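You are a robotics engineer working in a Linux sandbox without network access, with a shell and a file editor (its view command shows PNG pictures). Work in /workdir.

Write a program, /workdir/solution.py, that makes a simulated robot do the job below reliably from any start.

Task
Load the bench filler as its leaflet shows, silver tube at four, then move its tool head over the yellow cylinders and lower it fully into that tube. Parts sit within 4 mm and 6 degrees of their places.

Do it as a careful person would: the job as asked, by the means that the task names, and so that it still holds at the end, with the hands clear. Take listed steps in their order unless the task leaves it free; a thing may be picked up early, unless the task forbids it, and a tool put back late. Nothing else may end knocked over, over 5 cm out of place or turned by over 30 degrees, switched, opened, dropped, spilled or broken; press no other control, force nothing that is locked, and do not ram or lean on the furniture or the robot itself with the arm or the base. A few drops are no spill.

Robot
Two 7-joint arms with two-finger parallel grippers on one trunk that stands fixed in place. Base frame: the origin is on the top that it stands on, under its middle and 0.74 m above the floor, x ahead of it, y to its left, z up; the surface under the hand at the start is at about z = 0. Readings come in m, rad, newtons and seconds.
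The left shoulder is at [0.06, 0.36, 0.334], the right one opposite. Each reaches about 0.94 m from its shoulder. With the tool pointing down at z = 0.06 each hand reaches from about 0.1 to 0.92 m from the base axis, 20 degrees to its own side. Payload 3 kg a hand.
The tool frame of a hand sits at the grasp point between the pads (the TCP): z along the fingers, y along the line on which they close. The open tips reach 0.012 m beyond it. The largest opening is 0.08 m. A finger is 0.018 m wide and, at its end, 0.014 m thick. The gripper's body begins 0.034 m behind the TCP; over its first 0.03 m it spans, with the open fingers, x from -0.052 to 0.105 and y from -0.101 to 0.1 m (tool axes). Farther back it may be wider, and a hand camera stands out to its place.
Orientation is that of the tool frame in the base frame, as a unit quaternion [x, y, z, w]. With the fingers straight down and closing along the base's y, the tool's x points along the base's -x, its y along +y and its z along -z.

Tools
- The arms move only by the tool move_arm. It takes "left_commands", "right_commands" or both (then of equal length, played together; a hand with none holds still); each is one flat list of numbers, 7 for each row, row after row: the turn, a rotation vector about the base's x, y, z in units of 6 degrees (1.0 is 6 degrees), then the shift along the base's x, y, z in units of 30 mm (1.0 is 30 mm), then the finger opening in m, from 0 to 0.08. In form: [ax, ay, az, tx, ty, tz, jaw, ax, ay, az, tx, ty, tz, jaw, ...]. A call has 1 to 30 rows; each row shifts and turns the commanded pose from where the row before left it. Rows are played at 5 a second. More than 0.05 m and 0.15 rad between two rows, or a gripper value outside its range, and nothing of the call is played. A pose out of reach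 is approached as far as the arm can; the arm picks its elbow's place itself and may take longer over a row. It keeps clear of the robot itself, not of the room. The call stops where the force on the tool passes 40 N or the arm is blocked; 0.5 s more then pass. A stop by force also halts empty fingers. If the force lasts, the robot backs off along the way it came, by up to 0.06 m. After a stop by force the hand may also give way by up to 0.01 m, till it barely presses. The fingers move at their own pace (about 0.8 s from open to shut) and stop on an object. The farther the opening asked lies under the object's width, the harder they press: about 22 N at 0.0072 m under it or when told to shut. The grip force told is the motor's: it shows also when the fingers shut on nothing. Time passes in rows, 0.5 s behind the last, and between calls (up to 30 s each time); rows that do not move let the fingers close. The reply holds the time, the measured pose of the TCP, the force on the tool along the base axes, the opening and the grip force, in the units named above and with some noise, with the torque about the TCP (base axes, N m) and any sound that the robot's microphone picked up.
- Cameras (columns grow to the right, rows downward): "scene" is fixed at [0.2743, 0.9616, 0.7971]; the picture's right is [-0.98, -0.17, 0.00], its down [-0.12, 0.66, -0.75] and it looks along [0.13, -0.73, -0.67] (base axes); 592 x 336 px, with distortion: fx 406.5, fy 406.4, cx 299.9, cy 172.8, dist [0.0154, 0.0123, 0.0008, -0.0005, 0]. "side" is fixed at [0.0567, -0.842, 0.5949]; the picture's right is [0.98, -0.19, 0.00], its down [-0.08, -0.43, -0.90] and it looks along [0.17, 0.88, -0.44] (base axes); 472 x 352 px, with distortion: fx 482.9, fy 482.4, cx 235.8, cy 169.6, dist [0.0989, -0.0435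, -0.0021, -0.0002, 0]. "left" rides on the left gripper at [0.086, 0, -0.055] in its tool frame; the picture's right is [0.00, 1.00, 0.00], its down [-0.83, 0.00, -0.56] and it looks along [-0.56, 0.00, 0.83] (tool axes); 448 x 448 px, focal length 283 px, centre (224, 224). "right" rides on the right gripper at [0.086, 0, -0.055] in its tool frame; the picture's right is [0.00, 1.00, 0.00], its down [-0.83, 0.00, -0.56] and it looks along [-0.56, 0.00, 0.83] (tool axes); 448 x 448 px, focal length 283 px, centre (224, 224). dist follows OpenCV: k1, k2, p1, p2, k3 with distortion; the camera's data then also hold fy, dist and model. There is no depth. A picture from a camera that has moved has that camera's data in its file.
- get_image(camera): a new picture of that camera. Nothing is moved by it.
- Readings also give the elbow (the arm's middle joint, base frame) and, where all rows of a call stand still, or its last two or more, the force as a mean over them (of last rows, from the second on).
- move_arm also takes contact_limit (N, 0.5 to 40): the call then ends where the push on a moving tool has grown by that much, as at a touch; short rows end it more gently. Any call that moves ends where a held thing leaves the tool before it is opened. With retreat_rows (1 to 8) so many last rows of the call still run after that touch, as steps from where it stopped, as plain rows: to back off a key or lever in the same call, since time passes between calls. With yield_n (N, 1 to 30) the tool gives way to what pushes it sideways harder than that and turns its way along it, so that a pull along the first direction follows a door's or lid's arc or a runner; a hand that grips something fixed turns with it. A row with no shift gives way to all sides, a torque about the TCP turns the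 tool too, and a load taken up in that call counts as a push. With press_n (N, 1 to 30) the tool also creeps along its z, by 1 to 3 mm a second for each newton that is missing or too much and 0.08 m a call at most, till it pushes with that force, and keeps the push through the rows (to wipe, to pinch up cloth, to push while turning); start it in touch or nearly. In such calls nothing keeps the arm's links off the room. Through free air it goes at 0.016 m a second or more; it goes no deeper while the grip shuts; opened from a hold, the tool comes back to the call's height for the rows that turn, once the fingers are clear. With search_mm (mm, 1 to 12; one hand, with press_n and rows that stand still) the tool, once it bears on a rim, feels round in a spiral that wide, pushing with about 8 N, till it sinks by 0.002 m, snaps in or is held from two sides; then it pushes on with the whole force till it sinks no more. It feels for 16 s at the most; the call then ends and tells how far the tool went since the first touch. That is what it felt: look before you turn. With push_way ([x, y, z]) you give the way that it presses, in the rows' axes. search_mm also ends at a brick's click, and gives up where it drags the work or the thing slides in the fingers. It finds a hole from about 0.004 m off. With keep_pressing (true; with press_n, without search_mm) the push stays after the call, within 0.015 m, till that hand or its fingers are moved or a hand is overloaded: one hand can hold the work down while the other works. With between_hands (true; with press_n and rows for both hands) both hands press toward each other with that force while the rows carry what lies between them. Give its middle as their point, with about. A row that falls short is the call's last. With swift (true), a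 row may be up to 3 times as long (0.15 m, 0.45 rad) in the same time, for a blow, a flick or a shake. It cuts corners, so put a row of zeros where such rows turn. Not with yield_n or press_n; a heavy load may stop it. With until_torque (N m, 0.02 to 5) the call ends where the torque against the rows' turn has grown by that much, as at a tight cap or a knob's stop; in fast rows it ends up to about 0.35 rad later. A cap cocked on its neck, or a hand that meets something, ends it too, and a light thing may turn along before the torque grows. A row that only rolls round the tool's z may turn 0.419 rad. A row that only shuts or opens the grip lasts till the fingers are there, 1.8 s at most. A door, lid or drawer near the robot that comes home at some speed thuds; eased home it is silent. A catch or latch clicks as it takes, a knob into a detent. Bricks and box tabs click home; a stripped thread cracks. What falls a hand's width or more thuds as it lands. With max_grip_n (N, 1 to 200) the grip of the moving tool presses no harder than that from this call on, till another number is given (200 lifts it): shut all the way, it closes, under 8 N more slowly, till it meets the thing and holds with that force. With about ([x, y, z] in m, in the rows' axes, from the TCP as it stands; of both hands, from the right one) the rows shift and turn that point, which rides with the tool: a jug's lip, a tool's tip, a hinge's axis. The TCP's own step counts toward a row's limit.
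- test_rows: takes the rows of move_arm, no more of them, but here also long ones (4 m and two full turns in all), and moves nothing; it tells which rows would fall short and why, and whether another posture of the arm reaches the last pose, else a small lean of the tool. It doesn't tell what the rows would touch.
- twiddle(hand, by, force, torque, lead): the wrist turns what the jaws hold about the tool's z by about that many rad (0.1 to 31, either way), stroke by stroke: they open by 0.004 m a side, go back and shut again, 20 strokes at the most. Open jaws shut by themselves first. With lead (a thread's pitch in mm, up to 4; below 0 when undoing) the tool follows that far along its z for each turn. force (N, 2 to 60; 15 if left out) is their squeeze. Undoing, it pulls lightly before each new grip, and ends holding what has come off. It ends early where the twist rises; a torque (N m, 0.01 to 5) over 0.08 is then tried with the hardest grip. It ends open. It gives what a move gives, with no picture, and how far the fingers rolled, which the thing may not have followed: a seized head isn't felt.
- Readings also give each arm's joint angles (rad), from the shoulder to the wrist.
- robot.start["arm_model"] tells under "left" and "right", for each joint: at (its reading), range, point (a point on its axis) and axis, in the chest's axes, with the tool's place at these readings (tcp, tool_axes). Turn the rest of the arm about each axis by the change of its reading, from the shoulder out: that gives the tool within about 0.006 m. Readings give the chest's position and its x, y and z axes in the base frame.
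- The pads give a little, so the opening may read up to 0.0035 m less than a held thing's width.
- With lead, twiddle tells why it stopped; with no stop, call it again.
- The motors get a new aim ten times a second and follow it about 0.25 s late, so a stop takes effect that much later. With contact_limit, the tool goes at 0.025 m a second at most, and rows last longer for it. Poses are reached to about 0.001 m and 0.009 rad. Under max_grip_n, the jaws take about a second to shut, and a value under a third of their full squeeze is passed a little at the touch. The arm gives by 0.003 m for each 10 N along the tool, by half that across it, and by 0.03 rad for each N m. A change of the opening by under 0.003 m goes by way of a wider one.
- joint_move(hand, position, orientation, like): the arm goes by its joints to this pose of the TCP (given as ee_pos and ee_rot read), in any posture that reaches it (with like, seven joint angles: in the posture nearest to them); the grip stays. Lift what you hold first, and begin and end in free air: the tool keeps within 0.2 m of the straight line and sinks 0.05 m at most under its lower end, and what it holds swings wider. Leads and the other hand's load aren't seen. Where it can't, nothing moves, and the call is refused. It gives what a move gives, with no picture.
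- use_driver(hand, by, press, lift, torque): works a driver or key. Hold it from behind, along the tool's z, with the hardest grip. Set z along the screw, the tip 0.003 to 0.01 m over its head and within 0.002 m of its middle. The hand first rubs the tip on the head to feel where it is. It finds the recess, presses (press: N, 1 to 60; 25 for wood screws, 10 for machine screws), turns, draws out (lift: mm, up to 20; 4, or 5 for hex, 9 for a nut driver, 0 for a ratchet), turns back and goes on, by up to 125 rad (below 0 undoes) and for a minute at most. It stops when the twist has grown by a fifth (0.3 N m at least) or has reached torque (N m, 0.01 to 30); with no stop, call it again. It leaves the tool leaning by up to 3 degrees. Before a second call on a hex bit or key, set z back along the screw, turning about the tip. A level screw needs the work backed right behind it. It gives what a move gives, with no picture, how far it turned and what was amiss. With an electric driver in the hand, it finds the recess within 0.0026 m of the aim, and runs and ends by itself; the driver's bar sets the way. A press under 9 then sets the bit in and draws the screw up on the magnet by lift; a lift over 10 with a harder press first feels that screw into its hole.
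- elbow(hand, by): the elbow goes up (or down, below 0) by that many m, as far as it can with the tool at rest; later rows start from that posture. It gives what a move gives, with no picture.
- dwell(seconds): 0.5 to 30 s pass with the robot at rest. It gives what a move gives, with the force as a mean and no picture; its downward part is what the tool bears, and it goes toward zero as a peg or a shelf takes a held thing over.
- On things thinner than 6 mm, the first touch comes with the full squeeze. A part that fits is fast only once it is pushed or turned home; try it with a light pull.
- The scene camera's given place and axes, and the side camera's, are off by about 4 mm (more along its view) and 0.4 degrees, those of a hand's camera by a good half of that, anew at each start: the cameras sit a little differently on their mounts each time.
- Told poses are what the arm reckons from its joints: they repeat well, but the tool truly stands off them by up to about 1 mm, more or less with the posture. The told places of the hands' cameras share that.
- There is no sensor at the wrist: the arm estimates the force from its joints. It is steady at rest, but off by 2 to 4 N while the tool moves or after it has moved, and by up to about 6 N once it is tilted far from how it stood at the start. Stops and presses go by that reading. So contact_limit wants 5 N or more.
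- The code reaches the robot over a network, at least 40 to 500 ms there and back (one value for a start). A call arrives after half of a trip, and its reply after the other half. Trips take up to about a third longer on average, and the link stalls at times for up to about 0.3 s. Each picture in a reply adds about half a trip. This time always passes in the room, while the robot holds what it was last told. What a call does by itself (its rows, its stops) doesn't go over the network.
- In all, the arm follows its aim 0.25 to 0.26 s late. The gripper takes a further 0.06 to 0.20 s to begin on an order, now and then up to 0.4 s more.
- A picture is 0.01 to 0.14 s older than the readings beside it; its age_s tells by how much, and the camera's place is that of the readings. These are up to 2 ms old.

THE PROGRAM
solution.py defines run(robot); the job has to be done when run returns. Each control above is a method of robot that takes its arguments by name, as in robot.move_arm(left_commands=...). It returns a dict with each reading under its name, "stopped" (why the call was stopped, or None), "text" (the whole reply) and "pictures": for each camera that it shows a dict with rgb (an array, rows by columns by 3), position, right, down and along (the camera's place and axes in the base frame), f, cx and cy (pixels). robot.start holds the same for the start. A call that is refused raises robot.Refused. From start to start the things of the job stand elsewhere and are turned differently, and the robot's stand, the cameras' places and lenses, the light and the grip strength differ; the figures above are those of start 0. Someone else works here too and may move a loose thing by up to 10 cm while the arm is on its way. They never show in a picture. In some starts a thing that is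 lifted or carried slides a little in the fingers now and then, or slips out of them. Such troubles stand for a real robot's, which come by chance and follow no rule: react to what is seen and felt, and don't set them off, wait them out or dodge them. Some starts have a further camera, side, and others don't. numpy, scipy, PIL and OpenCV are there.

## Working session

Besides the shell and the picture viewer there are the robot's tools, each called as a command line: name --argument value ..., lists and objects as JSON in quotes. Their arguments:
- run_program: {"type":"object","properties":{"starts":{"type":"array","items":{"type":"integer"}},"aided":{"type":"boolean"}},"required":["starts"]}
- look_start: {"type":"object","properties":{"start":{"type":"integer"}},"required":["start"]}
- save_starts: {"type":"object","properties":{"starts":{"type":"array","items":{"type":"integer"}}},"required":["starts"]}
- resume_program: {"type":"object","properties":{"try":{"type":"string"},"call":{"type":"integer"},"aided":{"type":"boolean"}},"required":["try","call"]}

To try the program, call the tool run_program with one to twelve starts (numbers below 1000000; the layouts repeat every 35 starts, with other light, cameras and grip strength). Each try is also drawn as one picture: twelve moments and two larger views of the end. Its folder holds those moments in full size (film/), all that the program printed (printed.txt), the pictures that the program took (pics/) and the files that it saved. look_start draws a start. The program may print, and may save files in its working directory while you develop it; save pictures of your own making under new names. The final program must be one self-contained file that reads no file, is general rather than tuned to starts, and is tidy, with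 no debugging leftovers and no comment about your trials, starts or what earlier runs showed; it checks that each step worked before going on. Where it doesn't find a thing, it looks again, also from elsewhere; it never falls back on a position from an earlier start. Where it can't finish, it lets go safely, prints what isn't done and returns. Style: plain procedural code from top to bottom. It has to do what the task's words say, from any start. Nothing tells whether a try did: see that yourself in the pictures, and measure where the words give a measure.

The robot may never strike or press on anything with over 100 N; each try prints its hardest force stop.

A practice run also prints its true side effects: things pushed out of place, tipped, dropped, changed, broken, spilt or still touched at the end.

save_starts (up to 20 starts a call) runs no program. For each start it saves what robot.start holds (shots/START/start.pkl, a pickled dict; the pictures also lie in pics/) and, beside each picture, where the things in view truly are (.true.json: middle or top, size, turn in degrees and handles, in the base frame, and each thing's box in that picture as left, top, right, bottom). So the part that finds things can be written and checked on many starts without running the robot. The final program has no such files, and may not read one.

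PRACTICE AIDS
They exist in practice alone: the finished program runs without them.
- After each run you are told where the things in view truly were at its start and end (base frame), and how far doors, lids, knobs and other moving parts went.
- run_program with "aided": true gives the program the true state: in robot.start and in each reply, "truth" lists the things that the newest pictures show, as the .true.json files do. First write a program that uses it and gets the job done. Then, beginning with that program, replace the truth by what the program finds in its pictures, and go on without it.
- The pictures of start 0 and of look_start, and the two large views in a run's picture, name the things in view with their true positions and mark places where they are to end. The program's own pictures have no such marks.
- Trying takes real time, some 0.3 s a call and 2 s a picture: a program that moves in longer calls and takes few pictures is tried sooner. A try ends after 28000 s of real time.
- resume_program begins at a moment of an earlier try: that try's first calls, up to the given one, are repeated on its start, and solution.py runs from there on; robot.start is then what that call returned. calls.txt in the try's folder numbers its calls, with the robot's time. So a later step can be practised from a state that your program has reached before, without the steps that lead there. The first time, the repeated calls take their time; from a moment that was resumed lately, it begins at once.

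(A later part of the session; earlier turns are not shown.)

View /workdir/v/a.png

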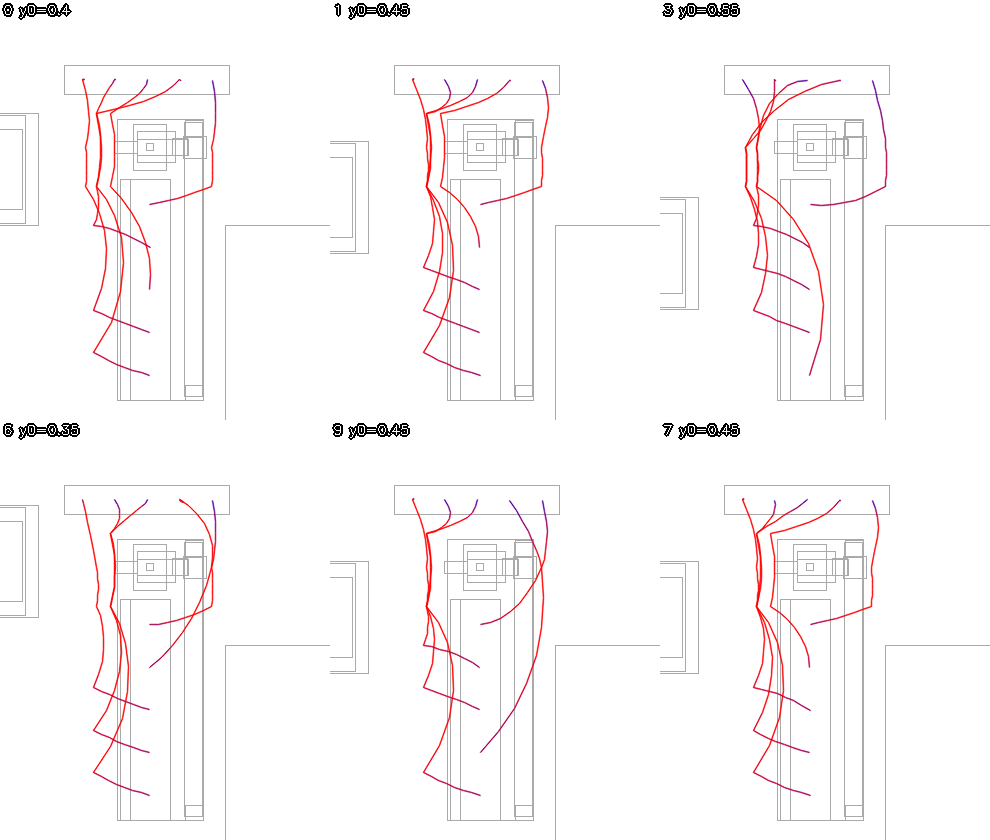

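```bash
cd /workdir && wc -l src/*.py && cat mk.sh && cat src/a_head.py src/b_kin.py src/c_move.py
```

```text
   113 src/a_head.py
   283 src/b_kin.py
   225 src/c_move.py
   258 src/d_plan.py
    48 src/dbg.py
   271 src/e_see.py
    68 src/exp1.py
    57 src/exp2.py
   108 src/exp3.py
    26 src/exp4.py
    17 src/exp5.py
    18 src/exp6.py
    25 src/exp7.py
   405 src/f_find.py
   477 src/g_main.py
  2399 total
#!/bin/bash
cd /workdir
if [ "$1" = final ]; then cat src/{a_head,b_kin,c_move,d_plan,e_see,f_find,g_main}.py | grep -v '#DBG' > solution.py
else cat src/{a_head,b_kin,c_move,d_plan,e_see,f_find,g_main}.py ${1:+src/$1.py} src/dbg.py > solution.py; fi
python -c "import solution" && (python -m pyflakes solution.py 2>/dev/null; wc -l solution.py)
"""Load the bench filler as its leaflet shows, then lower its head into the silver tube.

The leaflet's order: five yellow holders into the nests, a tube into each holder (the silver
one at four), the carriage to four, the head down. Lengths are in m, angles in rad unless
they are named degrees, and a pose is a 4 x 4 matrix in the base frame.
"""
import functools
import heapq
import itertools

import cv2
import numpy as np
from scipy import ndimage
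from scipy.optimize import least_squares
from scipy.spatial.transform import Rotation

# The filler, in a frame on the table under nest 3: x toward the rail, y toward nest 1.
PITCH = 0.076
NEST_Y = {n: (3 - n) * PITCH for n in range(1, 6)}
PLATE_TOP, NEST_FLOOR, NEST_RIM = 0.006, 0.016, 0.022
LABEL_X, LABEL_Z = -0.044, 0.0163
LABELS = np.array([(LABEL_X, y, LABEL_Z) for y in NEST_Y.values()])
CARRIAGE_HOME = 0.255
KNOB_X, KNOB_Z, KNOB_TOP, KNOB_RADIUS = 0.054, 0.308, 0.321, 0.014
HANDLE_X, HANDLE_Z, HANDLE_TOP, HEAD_STROKE = -0.039, 0.21, 0.2195, 0.04
RACK_X, RACK_Y, RACK_PITCH, RACK_FLOOR, RACK_TOP = -0.005, 0.375, 0.058, 0.005, 0.036
SILVER_NEST = 4

# The parts, in a frame at the middle of the foot with z up the axis.
HOLDER_HEIGHT, HOLDER_RADIUS, BORE_RADIUS, BORE_FLOOR = 0.07, 0.0225, 0.014, 0.012
FLANGE_HALF, FLANGE_HEIGHT = 0.028, 0.0095
TUBE_HEIGHT, TUBE_RADIUS, NECK_RADIUS = 0.115, 0.013, 0.0109

# The robot faces a wall. Its left arm is the mirror image of the right one.
WALL_X = 0.705
HANDS = ("left", "right")
OTHER = {"left": "right", "right": "left"}
PARKED = np.array([-0.7, -0.35, 0.0, 1.9, 0.0, 1.59, 0.0])
UPPER_ARM = np.array([0.0825, 0.0, 0.316])
FOREARM = np.array([-0.0825, 0.0, 0.384])
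WRIST = np.array([-0.088, 0.0, 0.207])
MIRROR = {"left": np.array([1.0, -1.0, 1.0]), "right": np.ones(3)}
DOWN = np.diag([-1.0, 1.0, -1.0])
UP = np.array([0.0, 0.0, 1.0])
OPEN = 0.08
CAMERA = np.array([[0, -0.827, -0.5622, 0.086], [1, 0, 0, 0], [0, -0.5622, 0.827, -0.055],
                   [0, 0, 0, 1]])


# ---------------------------------------------------------------- geometry

def turn(axis, angle):
    """Rotation matrices about the axis 0, 1 or 2, for one angle or an array of them."""
    angle = np.asarray(angle, float)
    i, j = (axis + 1) % 3, (axis + 2) % 3
    rot = np.zeros(angle.shape + (3, 3))
    rot[..., axis, axis] = 1
    rot[..., i, i] = rot[..., j, j] = np.cos(angle)
    rot[..., j, i] = np.sin(angle)
    rot[..., i, j] = -rot[..., j, i]
    return rot


def frame(origin=(0, 0, 0), rot=np.eye(3)):
    pose = np.eye(4)
    pose[:3, :3], pose[:3, 3] = rot, origin
    return pose


def inverse(pose):
    return frame(-pose[:3, :3].T @ pose[:3, 3], pose[:3, :3].T)


def shifted(pose, by):
    return frame(pose[:3, 3] + by, pose[:3, :3])


def nudged(pose, step):
    """The pose after a shift and a turn, six numbers in its own axes."""
    return pose @ frame(step[:3], Rotation.from_rotvec(step[3:]).as_matrix())


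def apply(pose, points):
    return np.asarray(points, float) @ pose[:3, :3].T + pose[:3, 3]


def difference(a, b):
    """The shift and the rotation vector, in base axes, that lead from pose a to pose b."""
    return b[:3, 3] - a[:3, 3], Rotation.from_matrix(b[:3, :3] @ a[:3, :3].T).as_rotvec()


def length(v):
    return np.sqrt(np.sum(np.square(v), axis=-1))


def unit(v):
    return v / np.maximum(length(v), 1e-12)[..., None]


def pointing(yaw_degrees, lean_degrees=0.0):
    """Tool axes: fingers down, the hand leaning to its camera's side, then turned about z."""
    return turn(2, np.radians(yaw_degrees)) @ turn(1, -np.radians(lean_degrees)) @ DOWN


def tilt(pose):
    return np.arccos(np.clip(pose[2, 2], -1, 1))


def upright(pose, height):
    """The pose stood straight at a height, with its place and heading kept."""
    return frame((*pose[:2, 3], height), turn(2, np.arctan2(pose[1, 0], pose[0, 0])))


# ---------------------------------------------------------------- kinematics

def links(q):
    """Origins and axes of a right arm's links, from its shoulder, for rows of joint angles."""
    rots = [turn(2, q[..., 0])]
    for k in range(1, 7):
        rots.append(rots[-1] @ turn(2 - k % 2, q[..., k]))
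    elbow = rots[2] @ UPPER_ARM
    wrist = elbow + rots[3] @ FOREARM
    tcp = wrist + rots[5] @ WRIST
    return [0 * tcp] * 3 + [elbow, wrist, wrist, tcp], rots


def to_arm(job, hand, pose):
    """A base pose as a right arm with its shoulder at the origin would see it."""
    m = MIRROR[hand]
    return frame((pose[:3, 3] - job["shoulder"][hand]) * m, pose[:3, :3] * np.outer(m, m))


def tool_at(job, hand, q):
    origins, rots = links(q)
    m = MIRROR[hand]
    return frame(origins[6] * m + job["shoulder"][hand], rots[6] * np.outer(m, m))


def strain(job, q):
    """How awkward postures are: near a joint's limit, or with the elbow swung aside."""
    room = np.minimum(q - job["range"][:, 0], job["range"][:, 1] - q)
    wanted = np.array([0.5, 0.4, 0.5, 0.2, 0.5, 0.4, 0.4])
    cost = 3.5 * np.sum(np.maximum(0, 1 - room / wanted) ** 2, axis=-1)
    cost = cost + 0.15 * q[..., 2] ** 2 + 0.2 * q[..., 4] ** 2 + 0.03 * q[..., 0] ** 2
    cost = cost + 4 * np.maximum(0, 1.2 - q[..., 3]) ** 2
    return np.where((room.min(axis=-1) > 0.02) & (q[..., 3] > 0.65), cost, np.inf)


def postures(job, hand, pose):
    """The joint angles that reach a pose, one set for each of many angles of the last joint."""
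    goal = to_arm(job, hand, pose)
    q7 = np.tile(np.linspace(*job["range"][6], 96), 2)
    branch = np.repeat([1.0, -1.0], 96)
    rot6 = goal[:3, :3] @ turn(2, -q7)
    wrist = goal[:3, 3] - rot6 @ WRIST
    a, b = length(UPPER_ARM), length(FOREARM)
    with np.errstate(invalid="ignore"):
        q4 = (np.arccos((length(wrist) ** 2 - a * a - b * b) / (2 * a * b))
              + np.arcsin(UPPER_ARM[0] / a) - np.arcsin(FOREARM[0] / b))
        in4 = FOREARM + turn(1, -q4) @ UPPER_ARM
        in6 = np.einsum("nij,ni->nj", rot6, wrist)
        q6 = (branch * np.arccos(in4[:, 2] / np.hypot(in6[:, 0], in6[:, 2]))
              - np.arctan2(in6[:, 0], in6[:, 2]))
        q6 = (q6 + 1.8) % (2 * np.pi) - 1.8
        in5 = np.einsum("nij,nj->ni", turn(1, q6), in6)
        q5 = np.angle((in4[:, 0] + 1j * in4[:, 1]) * (in5[:, 0] - 1j * in5[:, 1]))
        rot3 = rot6 @ turn(1, -q6) @ turn(2, -q5) @ turn(1, -q4)
        q = np.vstack([np.column_stack([
            np.arctan2(s * rot3[:, 1, 2], s * rot3[:, 0, 2]), s * np.arccos(rot3[:, 2, 2]),
            np.arctan2(s * rot3[:, 2, 1], -s * rot3[:, 2, 0]), q4, q5, q6, q7]) for s in (1, -1)])
        cost = strain(job, q)
    order = np.argsort(cost)
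    return q[order[cost[order] < 7]]


def follow(job, hand, q, poses):
    """The postures in which the arm passes through nearby poses from q, or None."""
    track = []
    for pose in poses:
        goal = to_arm(job, hand, pose)
        for _ in range(25):
            origins, rots = links(q)
            error = np.concatenate(difference(frame(origins[6], rots[6]), goal))
            if length(error) < 3e-4:
                break
            axes = np.array([rots[k][:, 2 - k % 2] for k in range(7)])
            jacobian = np.hstack([np.cross(axes, origins[6] - np.array(origins)), axes]).T
            room = np.minimum(q - job["range"][:, 0], job["range"][:, 1] - q)
            ease = np.clip(room / 0.15, 0.05, 1) ** 2
            step = ease * (jacobian.T @ np.linalg.solve(
                (jacobian * ease) @ jacobian.T + 1e-5 * np.eye(6), error))
            q = q + step * min(1.0, 0.2 / np.abs(step).max())
        else:
            return None
        if not np.isfinite(strain(job, q)):
            return None
        track.append(q)
    return np.array(track)


# ---------------------------------------------------------------- room to move

def balls(start, end, count, radius):
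    return np.column_stack([np.linspace(start, end, count), np.full(count, radius)])


def hand_balls(jaw):
    """Balls (x, y, z, radius) that fill the hand, in the tool frame of a right arm."""
    parts = [balls((x, -0.09, -0.045), (x, 0.09, -0.045), 15, 0.0125) for x in (-0.01, 0.01)]
    parts += [balls((0, -0.08, z), (0, 0.08, z), 9, 0.026) for z in (-0.062, -0.083)]
    parts += [balls((0, 0.085, -0.105), (0, 0.06, -0.105), 2, 0.023),
              balls((0, 0, -0.085), (0, 0, -0.085), 1, 0.036),
              balls((0, 0, -0.12), (0, 0, -0.15), 2, 0.047),
              balls((-0.012, -0.068, -0.118), (0.012, -0.068, -0.118), 2, 0.023),
              balls((-0.039, 0, -0.05), (-0.039, 0, -0.07), 2, 0.018),
              balls((0.04, 0, -0.084), (0.07, 0, -0.072), 3, 0.01),
              balls((0.093, 0, -0.062), (0.093, 0, -0.062), 1, 0.02)]
    for s in (-1, 1):
        parts += [balls((x, s * (jaw / 2 + 0.007), -0.005), (x, s * (jaw / 2 + 0.007), 0.005),
                        2, 0.0075) for x in (-0.003, 0.003)]
        parts.append(balls((0, s * (jaw / 2 + 0.012), -0.016),
                           (0, s * (jaw / 2 + 0.015), -0.028), 2, 0.012))
    return np.vstack(parts)


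LINK_BALLS = {
    3: np.vstack([balls((0, -0.05, 0), (0, 0.05, 0), 2, 0.065),
                  balls((-0.07, 0, 0.06), (-0.0825, 0, 0.17), 3, 0.062)]),
    4: np.vstack([balls((0, 0.06, -0.17), (0, 0.09, -0.06), 4, 0.038),
                  balls((0, 0.04, 0), (0, 0.078, 0), 2, 0.056)]),
    5: np.vstack([balls((0, -0.012, 0), (-0.04, -0.008, -0.005), 2, 0.053),
                  balls((-0.088, 0, 0.03), (-0.088, 0, -0.055), 4, 0.047)]),
}


def arm_balls(job, hand, q, jaw, load=None):
    """Centres (postures x balls x 3) and radii of an arm and of a load given in its tool frame."""
    origins, rots = links(np.atleast_2d(q))
    groups = list(LINK_BALLS.items()) + [(6, hand_balls(jaw))]
    if load is not None:
        groups.append((6, load * np.append(MIRROR[hand], 1)))
    centres = np.concatenate([b[:, :3] @ rots[k].transpose(0, 2, 1) + origins[k][:, None]
                              for k, b in groups], axis=1)
    return (centres * MIRROR[hand] + job["shoulder"][hand],
            np.concatenate([b[:, 3] for _, b in groups]))


def part_balls(kind, pose):
    if kind == "holder":
        edge = FLANGE_HALF - 0.005
        found = np.vstack([balls((0, 0, 0.024), (0, 0, 0.056), 3, 0.025)]
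                          + [balls((x, -edge, 0.005), (x, edge, 0.005), 4, 0.007)
                             for x in np.linspace(-edge, edge, 4)])
    else:
        found = balls((0, 0, 0.01), (0, 0, TUBE_HEIGHT - 0.01), 9, TUBE_RADIUS + 0.001)
    return np.column_stack([apply(pose, found[:, :3]), found[:, 3]])


def box(pose, x, y, z, rounding=0.0):
    """A solid between limits in a pose's axes; the rounding of its upright edges makes rods."""
    limits = np.array([x, y, z], float)
    half = (limits[:, 1] - limits[:, 0]) / 2 - [rounding, rounding, 0]
    return inverse(pose @ frame(limits.mean(axis=1))), half, rounding


def rod(pose, radius, z):
    return box(pose, (-radius, radius), (-radius, radius), z, radius)


def layer(height):
    return box(frame(), (-2, 2), (-2, 2), (-1, height))


def part_solids(part):
    if part["kind"] == "holder":
        side = (-FLANGE_HALF, FLANGE_HALF)
        return [rod(part["pose"], HOLDER_RADIUS, (0, HOLDER_HEIGHT)),
                box(part["pose"], side, side, (0, FLANGE_HEIGHT))]
    return [rod(part["pose"], TUBE_RADIUS, (0, TUBE_HEIGHT))]


def filler_solids(job):
    """The filler and what is fixed round it, by name."""
    base = job["filler"]
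    carriage = base @ frame((0, job["carriage"], 0))
    head = carriage @ frame((0, 0, -job["lowered"]))
    return {
        "plate": box(base, (-0.058, 0.096), (-0.197, 0.305), (0, PLATE_TOP)),
        "strip": box(base, (-0.053, -0.035), (-0.197, 0.197), (0, NEST_FLOOR)),
        "tray": box(base, (-0.035, 0.036), (-0.197, 0.197), (0, NEST_RIM)),
        "rail": box(base, (0.062, 0.094), (-0.19, 0.3), (0.055, 0.105)),
        "near post": box(base, (0.064, 0.096), (-0.197, -0.17), (0, 0.111)),
        "far post": box(base, (0.064, 0.096), (0.272, 0.302), (0, 0.111)),
        "slide": box(carriage, (0.06, 0.1), (-0.02, 0.02), (0.055, 0.115)),
        "column": box(carriage, (0.04, 0.067), (-0.015, 0.015), (0.05, 0.287)),
        "knob": rod(carriage @ frame((KNOB_X, 0, 0)), KNOB_RADIUS, (0.287, KNOB_TOP)),
        "hopper": box(head, (-0.029, 0.029), (-0.041, 0.041), (0.25, 0.288)),
        "funnel": box(head, (-0.022, 0.045), (-0.028, 0.028), (0.225, 0.25)),
        "bracket": box(head, (-0.022, 0.045), (-0.014, 0.014), (0.192, 0.225)),
        "handle": box(head, (-0.063, -0.022), (-0.011, 0.011), (0.2, HANDLE_TOP)),
        "nozzle": rod(head, 0.006, (0.169, 0.2)),
        "rack": box(base @ frame((RACK_X, RACK_Y, 0)), (-0.147, 0.147), (-0.026, 0.026),
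                    (0, RACK_TOP)),
        "leaflets": box(base @ frame((0.135, 0, 0), turn(1, 0.63)), (0, 0.2), (-1.1, 0.115),
                        (0, 0.33)),
        "test plate": box(base, (0.085, 0.2), (-1.1, -0.43), (0, 0.05)),
        "hoses": box(base, (-0.22, 0.09), (-1.1, -0.47), (0, 0.016)),
    }


def room_solids(job):
    """The wall behind the table, the robot's own mast and the feet of its arms."""
    solids = [box(frame(), (WALL_X, 1.2), (-1.5, 1.5), (0, 1.5)),
              rod(frame(), 0.05, (0, 0.09)),
              box(frame(), (-0.12, 0.06), (-0.035, 0.035), (0.04, 0.1)),
              rod(frame((0, 0, 0.05), turn(1, -0.26)), 0.04, (0, 1.2))]
    for shoulder in job["shoulder"].values():
        foot = frame(shoulder * [1, 1, 0])
        solids += [box(foot, (-0.155, 0.078), (-0.097, 0.097), (0, 0.05), 0.07),
                   rod(foot, 0.072, (0, 0.22)), rod(foot, 0.1, (0.22, 0.4))]
    return solids


def scenery(job, without=()):
    """All that stands on the table, but for the named pieces and parts."""
    solids = room_solids(job)
    if job["filler"] is not None:
        solids += [s for name, s in filler_solids(job).items() if name not in without]
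    for part in job["parts"]:
        if part["name"] not in without:
            solids += part_solids(part)
    return solids


def obstacles(job, hand, without=()):
    """What an arm keeps off: the scenery, a zone round each shoulder, and the table while unseen."""
    solids = [rod(frame(shoulder), 0.108, (-0.29, 0.07)) for shoulder in job["shoulder"].values()]
    solids.append(rod(frame(job["shoulder"][OTHER[hand]]), 0.145, (-0.13, 0.4)))
    if job["filler"] is None:
        solids.append(box(frame(), (0.2, 1), (-1, 1), (0, KNOB_TOP)))
    return solids + scenery(job, without)


def arm_solids(job, hand):
    origins, rots = links(joints(job, hand))
    m = MIRROR[hand]
    return [box(frame(origins[k] * m + job["shoulder"][hand], rots[k] * np.outer(m, m)), x, y, z)
            for k, x, y, z in ((2, (-0.07, 0.15), (-0.12, 0.12), (0, 0.38)),
                               (3, (-0.16, 0.06), (-0.13, 0.13), (-0.06, 0.45)),
                               (6, (-0.07, 0.12), (-0.11, 0.11), (-0.3, 0.02)))]


def distance(solid, points):
    to_solid, half, rounding = solid
    over = np.abs(apply(to_solid, points)) - half
    flat = (np.hypot(np.maximum(over[..., 0], 0), np.maximum(over[..., 1], 0))
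            + np.minimum(np.maximum(over[..., 0], over[..., 1]), 0) - rounding)
    return (np.hypot(np.maximum(flat, 0), np.maximum(over[..., 2], 0))
            + np.minimum(np.maximum(flat, over[..., 2]), 0))


def gaps(centres, radii, solids, enough=0.03):
    """For each set of balls, its gap to the solids and, more leniently, the table, up to enough."""
    height = (centres[..., 2] - radii).min(axis=1)
    gap = np.minimum(enough, np.minimum(height + 0.008, 9 * height))
    low = (centres - radii[:, None]).min(axis=1) - enough
    high = (centres + radii[:, None]).max(axis=1) + enough
    for solid in solids:
        to_solid, half, rounding = solid
        middle = -to_solid[:3, 3] @ to_solid[:3, :3]
        extent = (half + rounding) @ np.abs(to_solid[:3, :3])
        near = np.all((low < middle + extent) & (high > middle - extent), axis=1) & (gap > -0.01)
        if near.any():
            gap[near] = np.minimum(gap[near], (distance(solid, centres[near]) - radii).min(axis=1))
    return gap


def hand_gaps(hand, poses, solids, jaw):
    """The gap of the hand alone in each of the tool poses."""
    body, poses = hand_balls(jaw), np.reshape(poses, (-1, 4, 4))
    centres = (body[:, :3] * MIRROR[hand]) @ poses[:, :3, :3].transpose(0, 2, 1) + poses[:, None, :3, 3]
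    return gaps(centres, body[:, 3], solids)


def clearance(job, hand, q, solids, jaw, load=None, sweep=None):
    """The arm's gap in each posture, also while it is shifted from there by the sweep."""
    centres, radii = arm_balls(job, hand, q, jaw, load)
    gap = gaps(centres, radii, solids)
    if sweep is not None:
        for share in np.linspace(0, 1, int(length(sweep) / 0.03) + 2)[1:]:
            free = gap > -0.004
            if free.any():
                gap[free] = np.minimum(gap[free], gaps(centres[free] + share * sweep, radii, solids))
    return gap


# ---------------------------------------------------------------- moving

def joints(job, hand):
    return np.array(job["now"][hand + "_joint angles"])


def tool(job, hand):
    now = job["now"]
    return frame(now[hand + "_ee_pos"], Rotation.from_quat(now[hand + "_ee_rot"]).as_matrix())


def opening(job, hand):
    return job["now"][hand + "_gripper_width"]


def force(job, hand):
    return np.array(job["now"][hand + "_contact_force"])


def play(job, hand, rows, **options):
    """Plays rows of (turn, shift) at the hand's set opening; returns why they were stopped."""
    rows = [[*np.degrees(w) / 6, *np.asarray(s) / 0.03, job["jaw"][hand]] for w, s in rows]
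    for first in range(0, len(rows), 30):
        flat = np.ravel(rows[first:first + 30]).tolist()
        job["now"] = job["robot"].move_arm(**{hand + "_commands": flat}, **options)
        if job["now"]["stopped"]:
            break
    return job["now"]["stopped"]


def still(count):
    return [(np.zeros(3), np.zeros(3))] * count


def straight(job, hand, goal, speed=0.1, **options):
    """Moves the tool on a straight line; returns why it was stopped, or None."""
    shift, swing = difference(job["aim"][hand], goal)
    count = int(max(length(shift) * 5 / speed, length(swing) / 0.08)) + 1
    stopped = play(job, hand, [(swing / count, shift / count)] * count, **options)
    short = length(difference(tool(job, hand), goal)[0]) > 0.008
    job["aim"][hand] = tool(job, hand) if stopped or short else goal
    return stopped


def above(job, hand, q, jaw, least, most):
    """The posture straight above q, as far between two heights as there is room, or None."""
    pose, solids = tool_at(job, hand, q), obstacles(job, hand)
    track = follow(job, hand, q, [shifted(pose, UP * least * s) for s in (0.5, 1)])
    if track is None:
        return None
    wanted = min(clearance(job, hand, track[-1], solids, jaw)[0], 0.015) - 0.001
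    for height in np.linspace(least, most, int((most - least) / 0.02) + 2)[1:]:
        higher = follow(job, hand, track[-1], [shifted(pose, UP * height)])
        if higher is None or clearance(job, hand, higher, solids, jaw)[0] < wanted:
            break
        track = higher
    return track[-1]


def rise(job, hand, least, most=0.0):
    """Lifts the tool straight up: to a least height if it can, to another if there is ample room."""
    aim, q, jaw = job["aim"][hand], joints(job, hand), opening(job, hand)
    least, most = np.maximum([least, max(least, most)], aim[2, 3]) - aim[2, 3]
    fixed = scenery({**job, "parts": []})
    while least > 0 and (clearance(job, hand, q, fixed, jaw, sweep=UP * least)[0]
                         < min(clearance(job, hand, q, fixed, jaw)[0], 0) - 0.002):
        log("RISE CUT")  #DBG
        least -= 0.01
    top = above(job, hand, q, jaw, least, most)
    if top is not None:
        least = (tool_at(job, hand, top) - tool_at(job, hand, q))[2, 3]
    if least > 0.002:
        straight(job, hand, shifted(aim, UP * least))


def set_jaw(job, hand, width):
    if job["jaw"][hand] != width:
        job["jaw"][hand] = width
        play(job, hand, still(2))


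def leg_is_free(job, hand, a, b, solids, load, margin=0.018):
    """Whether the straight way in the joints keeps its distance; less is asked near tight ends."""
    jaw = max(job["jaw"][hand], opening(job, hand))
    centres, radii = arm_balls(job, hand, np.linspace(a, b, 7), jaw, load)
    way = length(np.diff(centres, axis=0)).sum(axis=0).max()
    for count in (7, int(way / 0.012) + 3):
        t = np.linspace(0, 1, count)
        if count != 7:
            centres, radii = arm_balls(job, hand, a + t[:, None] * (b - a), jaw, load)
        gap = gaps(centres, radii, solids)
        ends, away = gap[[0, -1], None], way * np.array([t, 1 - t])
        wanted = np.minimum(np.maximum(ends, 0) + 0.06 * away, ends + 0.3 * away).min(axis=0)
        if np.any(gap < np.minimum(wanted - 0.003, margin)):
            return False
    return True


def detours(job, hand, start, goal, scatter):
    """Postures above and round the way between two postures, and some drawn back from the table."""
    random, first = job["random"], tool_at(job, hand, start)
    shift, swing = difference(first, tool_at(job, hand, goal))
    offsets = [(t, UP * height, np.zeros(3)) for t in (0, 0.5, 1) for height in (0.03, 0.07, 0.13, 0.2)]
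    offsets += [(np.clip(random.uniform(-0.2, 1.2), 0, 1),
                 scatter * random.normal([0, 0, 0.03], [0.07, 0.05, 0.03]),
                 scatter * random.normal(0, [0.1, 0.1, 0.3])) for _ in range(200)]
    stops = np.linspace(start, goal, 5)
    stops[:, 0] += stops[:, 2]
    stops[:, 1:6] = (-0.5, 0, 2.0, 0, 1.64)
    for t, aside, twist in offsets:
        q = start + t * (goal - start)
        rot = Rotation.from_rotvec(t * swing).as_matrix() @ first[:3, :3]
        if length(difference(frame(rot=rot), tool_at(job, hand, q))[1]) > 0.8:
            rot = tool_at(job, hand, q)[:3, :3]
        pose = frame(first[:3, 3] + t * shift + aside, Rotation.from_rotvec(twist).as_matrix() @ rot)
        track = follow(job, hand, q, [pose])
        if track is not None:
            stops = np.vstack([stops, track])
    return stops


def search(job, hand, stops, solids, load):
    """A short free chain of postures from the first stop to the second, or None."""
    half = length((links((stops[:, None] + stops) / 2)[0][6] - links(stops)[0][6]) * [1, 1, 2])
    cost = 0.2 + 0.1 * length(stops[:, None] - stops) + half + half.T
    before, queue = {}, [(0.0, 0.0, 0, 0)]
    while queue and 1 not in before:
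        _, spent, i, j = heapq.heappop(queue)
        if j in before or j and not leg_is_free(job, hand, stops[i], stops[j], solids, load):
            continue
        before[j] = i
        nearest = np.argsort(cost[j])
        for k in {1, *nearest[:20], *nearest[20:80:3]} - set(before):
            heapq.heappush(queue, (spent + cost[j, k] + 1.2 * cost[k, 1], spent + cost[j, k], j, k))
    if 1 not in before:
        return None
    chain, way = [1], []
    while chain[0] != 0:
        chain.insert(0, before[chain[0]])
    while len(chain) > 1:
        skip = next(k for k in range(len(chain) - 1, 0, -1) if k == 1 or (
            cost[chain[0], chain[k]] < cost[chain[:k], chain[1:k + 1]].sum()
            and leg_is_free(job, hand, stops[chain[0]], stops[chain[k]], solids, load)))
        chain = chain[skip:]
        way.append(stops[chain[0]])
    return way


def wander(job, hand, q, solids, load):
    """Postures that short random moves lead to from a cramped one, the roomier the likelier."""
    found = [q]
    for _ in range(150):
        q = min(job["random"].choice(found, 4), key=lambda q: strain(job, q) - 8 * links(q)[0][6][2])
        step = np.clip(q + job["random"].normal(0, 0.15, 7), *(job["range"] + [0.04, -0.04]).T)
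        if (np.isfinite(strain(job, step)) and leg_is_free(job, hand, q, step, solids, load)
                and clearance(job, hand, step, solids, opening(job, hand), load)[0] > 0.008):
            found.append(step)
    return found[1:]


def route(job, hand, goal, solids, load):
    """Postures to pass through on a free way to the goal posture, or None."""
    stops = [joints(job, hand), goal]
    path = links(np.linspace(*stops, 3))[0][6]
    direct = load is None or length(path[1] - (path[0] + path[2]) / 2) < 0.05
    if direct and leg_is_free(job, hand, *stops, solids, load):
        return [goal]
    for scatter in (1, 2, 4):
        more = detours(job, hand, stops[0], goal, scatter)
        gap = clearance(job, hand, more, solids, opening(job, hand), load)
        stops += list(more[np.isfinite(strain(job, more)) & (gap > 0.012)])
        for end in stops[:2] * (scatter > 1):
            stops += wander(job, hand, end, solids, load)
        way = search(job, hand, np.array(stops), solids, load)
        if way is not None:
            return way
    return None


def swing_to(job, hand, q, splits=4):
    """Moves an arm by its joints, in shorter legs where one sags or is refused."""
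    path = links(np.linspace(joints(job, hand), q, 9))[0][6]
    sags = (path[:, 2].min() < path[[0, -1], 2].min() - 0.03
            or length(path - np.linspace(path[0], path[-1], 9)).max() > 0.15)
    if not sags:
        aim = tool_at(job, hand, q)
        try:
            job["now"] = job["robot"].joint_move(
                hand=hand, position=aim[:3, 3].tolist(), like=q.tolist(),
                orientation=Rotation.from_matrix(aim[:3, :3]).as_quat().tolist())
            log(" jm", hand, aim[:3, 3], "qerr %.3f" % np.abs(joints(job, hand) - q).max())  #DBG
            there = not job["now"]["stopped"] and length(difference(tool(job, hand), aim)[0]) < 0.008
            job["aim"][hand] = aim if there else tool(job, hand)
            return there
        except job["robot"].Refused:
            pass
    return (splits > 0 and swing_to(job, hand, (joints(job, hand) + q) / 2, splits - 1)
            and swing_to(job, hand, q, splits - 1))


def travel(job, hand, goal, load=None):
    """Takes an arm to a posture, over any loose holder if it can; returns whether it got there."""
    centres, radii = arm_balls(job, hand, np.array([joints(job, hand), goal]), OPEN, load)
    floor = layer(min(HOLDER_HEIGHT, np.min(centres[..., 2] - radii) - 0.025))
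    solids = obstacles(job, hand) + arm_solids(job, OTHER[hand]) + [floor]
    stops = route(job, hand, goal, solids, load)
    if stops is None: log("no route", hand, joints(job, hand), goal)  #DBG
    there = stops is not None and all(swing_to(job, hand, q) for q in stops)
    if not there and (load is None or opening(job, hand) > 0.01):
        job["trouble"][hand].append(goal)
    return there


def park(job, hand):
    return np.abs(joints(job, hand) - PARKED).max() < 0.3 or travel(job, hand, PARKED)


def bring(job, hand, goal, jaw):
    """Parks the other arm and takes an empty hand to a posture; returns whether it got there."""
    park(job, OTHER[hand])
    job["busy"] = hand
    set_jaw(job, hand, jaw)
    return travel(job, hand, goal)
```

```bash
cd /workdir && cat src/d_plan.py
```

```text
# ---------------------------------------------------------------- choosing grips

GRIP_HEIGHT = {"holder": 0.058, "tube": 0.102}
LOWER_GRIPS = {"holder": [0.03], "tube": [0.058, 0.014]}
WIDTH = {"holder": 2 * HOLDER_RADIUS, "tube": 0.025}
PICK_JAW = {"holder": 0.068, "tube": 0.042}
PUT_JAW = {"holder": 0.06, "tube": 0.04}
ENTRY = {"holder": 0.014, "tube": 0.068}
HOME = {"holder": 0.002, "tube": 0.006}
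LEAST_RISE = {"holder": 0.04, "tube": 0.07}
RISE = {"holder": 0.05, "tube": 0.085}
HARD = 5.0
SPINS = np.arange(0, 360, 15)
SYMMETRY = {"holder": 90, "tube": 15}
STROKES = np.arange(0, 0.125, 0.01)
GRID = 0.005

# Where the foot of a carried tube can pass the head: x in the filler's frame, and height.
GATES = ((-0.115, 0.13), (-0.095, 0.175), (-0.115, 0.175), (-0.095, 0.205), (-0.07, 0.24),
         (-0.06, 0.28), (0.135, 0.13), (0.11, 0.18), (0.11, 0.21))


def stances(job, hand, poses, solids, jaw, sweep=None):
    """Free postures for any of the tool poses: for each, the pose's index, its angles, its cost."""
    index, found = [], [np.zeros((0, 7))]
    for k in np.flatnonzero(hand_gaps(hand, poses, solids, jaw) > 0.002):
        q = postures(job, hand, poses[k])
        q = q[strain(job, q) < strain(job, q[:1]) + 1.5]
        q = q[np.sort(np.unique(np.round(q[:, [2, 4]] / 0.45), axis=0, return_index=True)[1])][:12]
        index += [k] * len(q)
        found.append(q)
    index, q = np.array(index, int), np.vstack(found)
    if not len(q):
        return index, q, np.zeros(0)
    gap = clearance(job, hand, q, solids, jaw, sweep=sweep)
    cost = strain(job, q) + 4 * np.maximum(0, 1 - gap / 0.014) ** 2 + 0.5 * (1 - gap / 0.03) ** 2
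    for failed in job["trouble"][hand]:
        cost += 1.5 * np.exp(-(length(q - failed) / 0.7) ** 2)
    free = gap > 0.002
    return index[free], q[free], cost[free]


def is_free(job, hand, pose, jaw, without=()):
    """Whether the arm can take the tool from where it is to a pose nearby and has room there."""
    track = follow(job, hand, joints(job, hand), [pose])
    return (track is not None and clearance(job, hand, track, obstacles(job, hand, without), jaw,
                                            sweep=UP * 0.03)[0] > 0)


def cheapest(plans):
    return min(plans, key=lambda plan: plan["cost"], default=None)


def plan_pick(job, part, target):
    """The easiest way to take a part so that it can go to the target, or None."""
    kind, options = part["kind"], []
    sweep = UP * LEAST_RISE[kind]
    standing = tilt(part["pose"]) < 0.3
    leans = range(-30, 31, 10) if standing else (-90, -75, -60, -30, 0, 20, 35, 45, 55, 90)
    source = shifted(part["pose"], UP * 0.004 * (not standing))
    heights = [GRIP_HEIGHT[kind]] + LOWER_GRIPS[kind] * bool(tilt(target) > 1)
    for hand, lean, height in itertools.product(HANDS, leans, heights):
        solids = obstacles(job, hand, [part["name"]])
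        grips = [frame(UP * height, pointing(spin, lean)) for spin in SPINS]
        i, from_q, from_cost = stances(job, hand, source @ grips, solids, PICK_JAW[kind], sweep)
        if not len(i):
            continue
        j, to_q, to_cost = stances(job, hand, target @ grips, solids, PUT_JAW[kind], sweep)
        if not len(j):
            continue
        onward = to_cost + 0.3 * length(from_q[:, None] - to_q)
        onward[(SPINS[i, None] - SPINS[j]) % SYMMETRY[kind] != 0] = np.inf
        seen_end_on = kind == "tube" and 40 < lean < 75 and tilt(target) < 1
        cost = (from_cost + onward.min(axis=1) + standing * max(-lean / 60, lean / 25)
                + 1.2 * seen_end_on + 0.6 * (hand != job["busy"]))
        options += [(cost[k], hand, source @ grips[i[k]], from_q[k])
                    for k in np.argsort(cost)[:5] if np.isfinite(cost[k])]
    for cost, hand, pose, q in sorted(options, key=lambda option: option[0]):
        hover = above(job, hand, q, PICK_JAW[kind], LEAST_RISE[kind], RISE[kind])
        if hover is not None:
            return {"part": part, "target": target, "hand": hand, "pose": pose, "hover": hover,
                    "cost": cost}
    return None


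def plan_hovers(job, hand, poses, jaw, least, most, without=()):
    """(cost, hand, tool pose, posture above it) for the easiest of the tool poses."""
    index, q, cost = stances(job, hand, poses, obstacles(job, hand, without), jaw, UP * least)
    cost = cost + 0.3 * length(q - joints(job, hand)) + 0.6 * (hand != job["busy"])
    options = [(cost[k], hand, poses[index[k]], above(job, hand, q[k], jaw, least, most))
               for k in np.argsort(cost)[:8]]
    return [option for option in options if option[3] is not None]


def plan_put(job, hand, part, target):
    """The hovers from which the held part can be lowered on to the target."""
    kind = part["kind"]
    poses = [target @ frame(rot=turn(2, np.radians(spin))) @ inverse(part["grip"])
             for spin in range(0, 360, SYMMETRY[kind])]
    return plan_hovers(job, hand, poses, PUT_JAW[kind], LEAST_RISE[kind], RISE[kind])


def plan_bypass(job, hand, part, target):
    """A short free chain of postures that takes a held part past the head to a hover, or none.

    The way over the filler counts more than that over the bare table in front of it.
    """
    def price(chain):
        path = links(np.linspace(chain[:-1], chain[1:], 4))[0][6] * MIRROR[hand] + job["shoulder"][hand]
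        over = apply(inverse(head), (path[1:] + path[:-1]) / 2)[..., 0] > LABEL_X
        return (np.sum(length(np.diff(path, axis=0)) * (1 + 0.8 * over))
                + 0.03 * length(np.diff(chain, axis=0)).sum())

    @functools.cache
    def is_clear(a, b):
        return leg_is_free(job, hand, np.array(a), np.array(b), solids, load, 0.014)

    def beside(q, *shift):
        return follow(job, hand, q, [shifted(tool_at(job, hand, q), head[:3, :3] @ shift)])

    start, jaw = joints(job, hand), opening(job, hand)
    head = job["filler"] @ frame((0, job["carriage"], 0))
    if not (inverse(head) @ target)[1, 3] < 0 < (inverse(head) @ tool(job, hand))[1, 3] - 0.04:
        return []
    solids = obstacles(job, hand) + arm_solids(job, OTHER[hand])
    load, hovers = part_balls(part["kind"], part["grip"]), plan_put(job, hand, part, target)
    poses = [head @ frame((x, 0, z), turn(2, np.radians(spin))) @ inverse(part["grip"])
             for x, z in GATES for spin in SPINS]
    _, gates, cost = stances(job, hand, poses, solids, jaw)
    if not hovers or not len(gates):
        return []
    lifts = [[start]] + [[start, beside(start, 0, 0, up)] for up in (0.04, 0.09, 0.14, 0.19)]
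    chains = []
    for k in np.flatnonzero(clearance(job, hand, gates, solids, jaw, load) > 0.014):
        ease, _, _, hover = min(hovers, key=lambda option: option[0] + length(option[3] - gates[k]))
        before, after = beside(gates[k], 0, 0.06, 0), beside(gates[k], 0, -0.07, 0)
        for pieces in itertools.product(lifts, ([gates[k]], [gates[k], after], [before, after]),
                                        ([hover], [beside(hover, -0.1, 0.04, 0.025), hover])):
            if all(stop is not None for stop in sum(pieces, [])):
                chain = np.vstack(sum(pieces, []))
                chains.append((price(chain) + 0.02 * (cost[k] + ease + len(chain)), chain))
    for _, chain in sorted(chains, key=lambda option: option[0]):
        if all(is_clear(tuple(a), tuple(b)) for a, b in zip(chain, chain[1:])):
            log("bypass", len(chain), "price %.2f" % _)  #DBG
            return chain[1:]
    log("NO BYPASS")  #DBG
    return []


def way_to_open(job, part, points):
    """For each of the points, how far the part would have to be pushed from there to open table."""
    def room(*heights):
        taken = [distance(solid, cells + UP * z) < 0
                 for solid in scenery(job, [part["name"]]) for z in heights]
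        return GRID * ndimage.distance_transform_edt(~np.any(taken, axis=0))

    cells = np.moveaxis(np.mgrid[-0.15:WALL_X + 0.02:GRID, -0.7:1.1:GRID, 0:1][..., 0], 0, -1)
    along = apply(inverse(job["filler"]), cells)[..., 1]
    body = part_balls(part["kind"], part["pose"])
    is_open = ((room(0.06, 0.21) > 0.12) & (room(0.003) > 0.06) & (cells[..., 0] > 0.15)
               & (along < RACK_Y))
    for shoulder in job["shoulder"].values():
        is_open &= length((cells - shoulder)[..., :2]) > 0.27
    toll = np.where(room(max(np.min(body[:, 2] - body[:, 3]), 0) + 0.004) > GRID, GRID, 20 * GRID)
    for place in job["dead ends"]:
        toll += 4 * GRID * (length((cells - place)[..., :2]) < 0.025)
    far = np.where(is_open, 0.0, 2.0)
    for _ in range(200):
        far = np.minimum(far, cv2.erode(far, cv2.getStructuringElement(cv2.MORPH_CROSS, (3, 3))) + toll)
    return sample(far, (points - cells[0, 0])[..., 1::-1] / GRID)


def push_lines(job, part):
    """(way of the part, way of the fingers, free strokes) for pushes along and across a part.

    An edge beside the part may guide it straight, and a slanted push at its end swings it out.
    """
    middle, lines, standing = middle_of(part["kind"], part["pose"]), [], tilt(part["pose"]) < 0.3
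    axis = (inverse(job["filler"]) @ part["pose"])[:3, 2]
    heading = np.pi / 4 if standing else np.arctan2(axis[1], axis[0])
    askew = (heading + np.pi / 4) % (np.pi / 2) - np.pi / 4
    for swing, quarter in itertools.product([0] + [-askew] * bool(standing or 0.03 < abs(askew) < 0.45),
                                            range(4)):
        body = part_balls(part["kind"], frame(middle, turn(2, swing)) @ frame(-middle) @ part["pose"])
        way = job["filler"][:3, :3] @ turn(2, heading + swing + quarter * np.pi / 2)[:, 0]
        gap = gaps(body[:, :3] + UP * 0.002 + STROKES[:, None, None] * way, body[:, 3],
                   scenery(job, [part["name"]]))
        count = np.cumprod(gap > min(gap[0], 0) - 0.003).sum()
        lines += [(way, turn(2, np.radians(slant)) @ way, count if slant == 0 else min(count, 8))
                  for slant in ([0] if standing or quarter % 2 else [0, -30, 30]) if count > 3]
    return lines


def push_poses(hand, part, way, stroke, solids):
    """Tool poses just behind a part, and for each how much of the stroke has room for the hand."""
    across, span = np.cross(UP, way), abs(np.cross(UP, way) @ part["pose"][:3, 2]) * HEIGHT[part["kind"]]
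    rots = [pointing(np.degrees(np.arctan2(way[1], way[0])) + yaw, lean) @ turn(0, roll)
            for yaw in range(0, 360, 30) for lean in range(-50, 70, 10)
            for roll in ([0, -0.35, 0.35] if lean % 30 == 0 else [0])]
    starts = []
    for aside in np.array([0, -1, 1]) * max(0.005, 0.3 * span):
        line = middle_of(part["kind"], part["pose"]) + across * aside - way * np.mgrid[0:0.1:100j][:, None]
        edge = line[np.argmax(np.min([distance(s, line) for s in part_solids(part)], axis=0) > 0)]
        starts += [edge - 0.011 * way + UP * up for up in (0.001, 0.008, 0.013)]
    poses = np.array([frame(start, rot) @ frame(-UP * 0.005) for start in starts for rot in rots])
    close = np.arange(len(poses))
    for _ in range(10):
        close = close[hand_gaps(hand, poses[close], part_solids(part), 0) < 0.003]
        poses[close, :3, 3] -= 0.003 * way
    free, going = np.zeros(len(poses), int), np.delete(np.arange(len(poses)), close)
    for shift in stroke:
        going = going[hand_gaps(hand, frame(shift) @ poses[going], solids, 0) > 0.002]
        free[going] += 1
    best = free.reshape(len(starts), -1).argmax(axis=0) * len(rots) + np.arange(len(rots))
    best = best[free[best] > 2]
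    return poses[best], free[best]


def push_stances(job, hand, part, way, stroke):
    """(cost, tool pose, hover, share of the stroke) for ways to push a part with shut fingers."""
    solids, options = obstacles(job, hand, [part["name"]]), []
    poses, free = push_poses(hand, part, way, stroke, solids)
    index, q, cost = stances(job, hand, poses, solids, 0, UP * 0.06)
    cost += (2 * np.abs(poses[index, :3, 0] @ way * (poses[index, :3, 1] @ way))
             + 40 * (poses[index, 2, 3] - middle_of(part["kind"], part["pose"])[2]))
    for k in np.argsort(cost - 0.5 * free[index])[:20]:
        pose, track = poses[index[k]], [q[k]]
        for shift in stroke[1:free[index[k]]]:
            step = follow(job, hand, track[-1], [shifted(pose, shift)])
            if step is None or clearance(job, hand, step, solids, 0)[0] < 0.002:
                break
            track.append(step[0])
        hover = above(job, hand, q[k], 0, 0.06, 0.06)
        if hover is not None and len(track) > 2:
            options.append((cost[k], pose, hover, len(track)))
            if len(track) == free[index[k]]:
                break
    return options


def plan_push(job, part):
    """The push that takes a part farthest toward open table, where it can be gripped, or None."""
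    lines, plans = push_lines(job, part), []
    shifts = np.reshape([STROKES[:, None] * (way + slanted) / 2 for way, slanted, _ in lines],
                        (-1, len(STROKES), 3))
    far = way_to_open(job, part, middle_of(part["kind"], part["pose"]) + shifts)
    gains = [(row[0] - row - STROKES * (0.1 + length(way - slanted) / 4))[:count]
             for row, (way, slanted, count) in zip(far, lines)]
    for gain, (way, slanted, _) in sorted(zip(gains, lines), key=lambda pair: -pair[0].max()):
        stroke = STROKES[:4 + np.argmax(gain[3:]), None] * slanted
        for hand in HANDS * bool(gain.max() > (cheapest(plans)["gain"] if plans else 0)):
            plans += [{"part": part, "way": stroke[count - 1], "hand": hand, "pose": pose,
                       "hover": hover, "gain": gain[count - 1], "cost": cost - 50 * gain[count - 1]}
                      for cost, pose, hover, count in push_stances(job, hand, part, way, stroke)
                      if gain[count - 1] > 0]
    return cheapest(plans)
```

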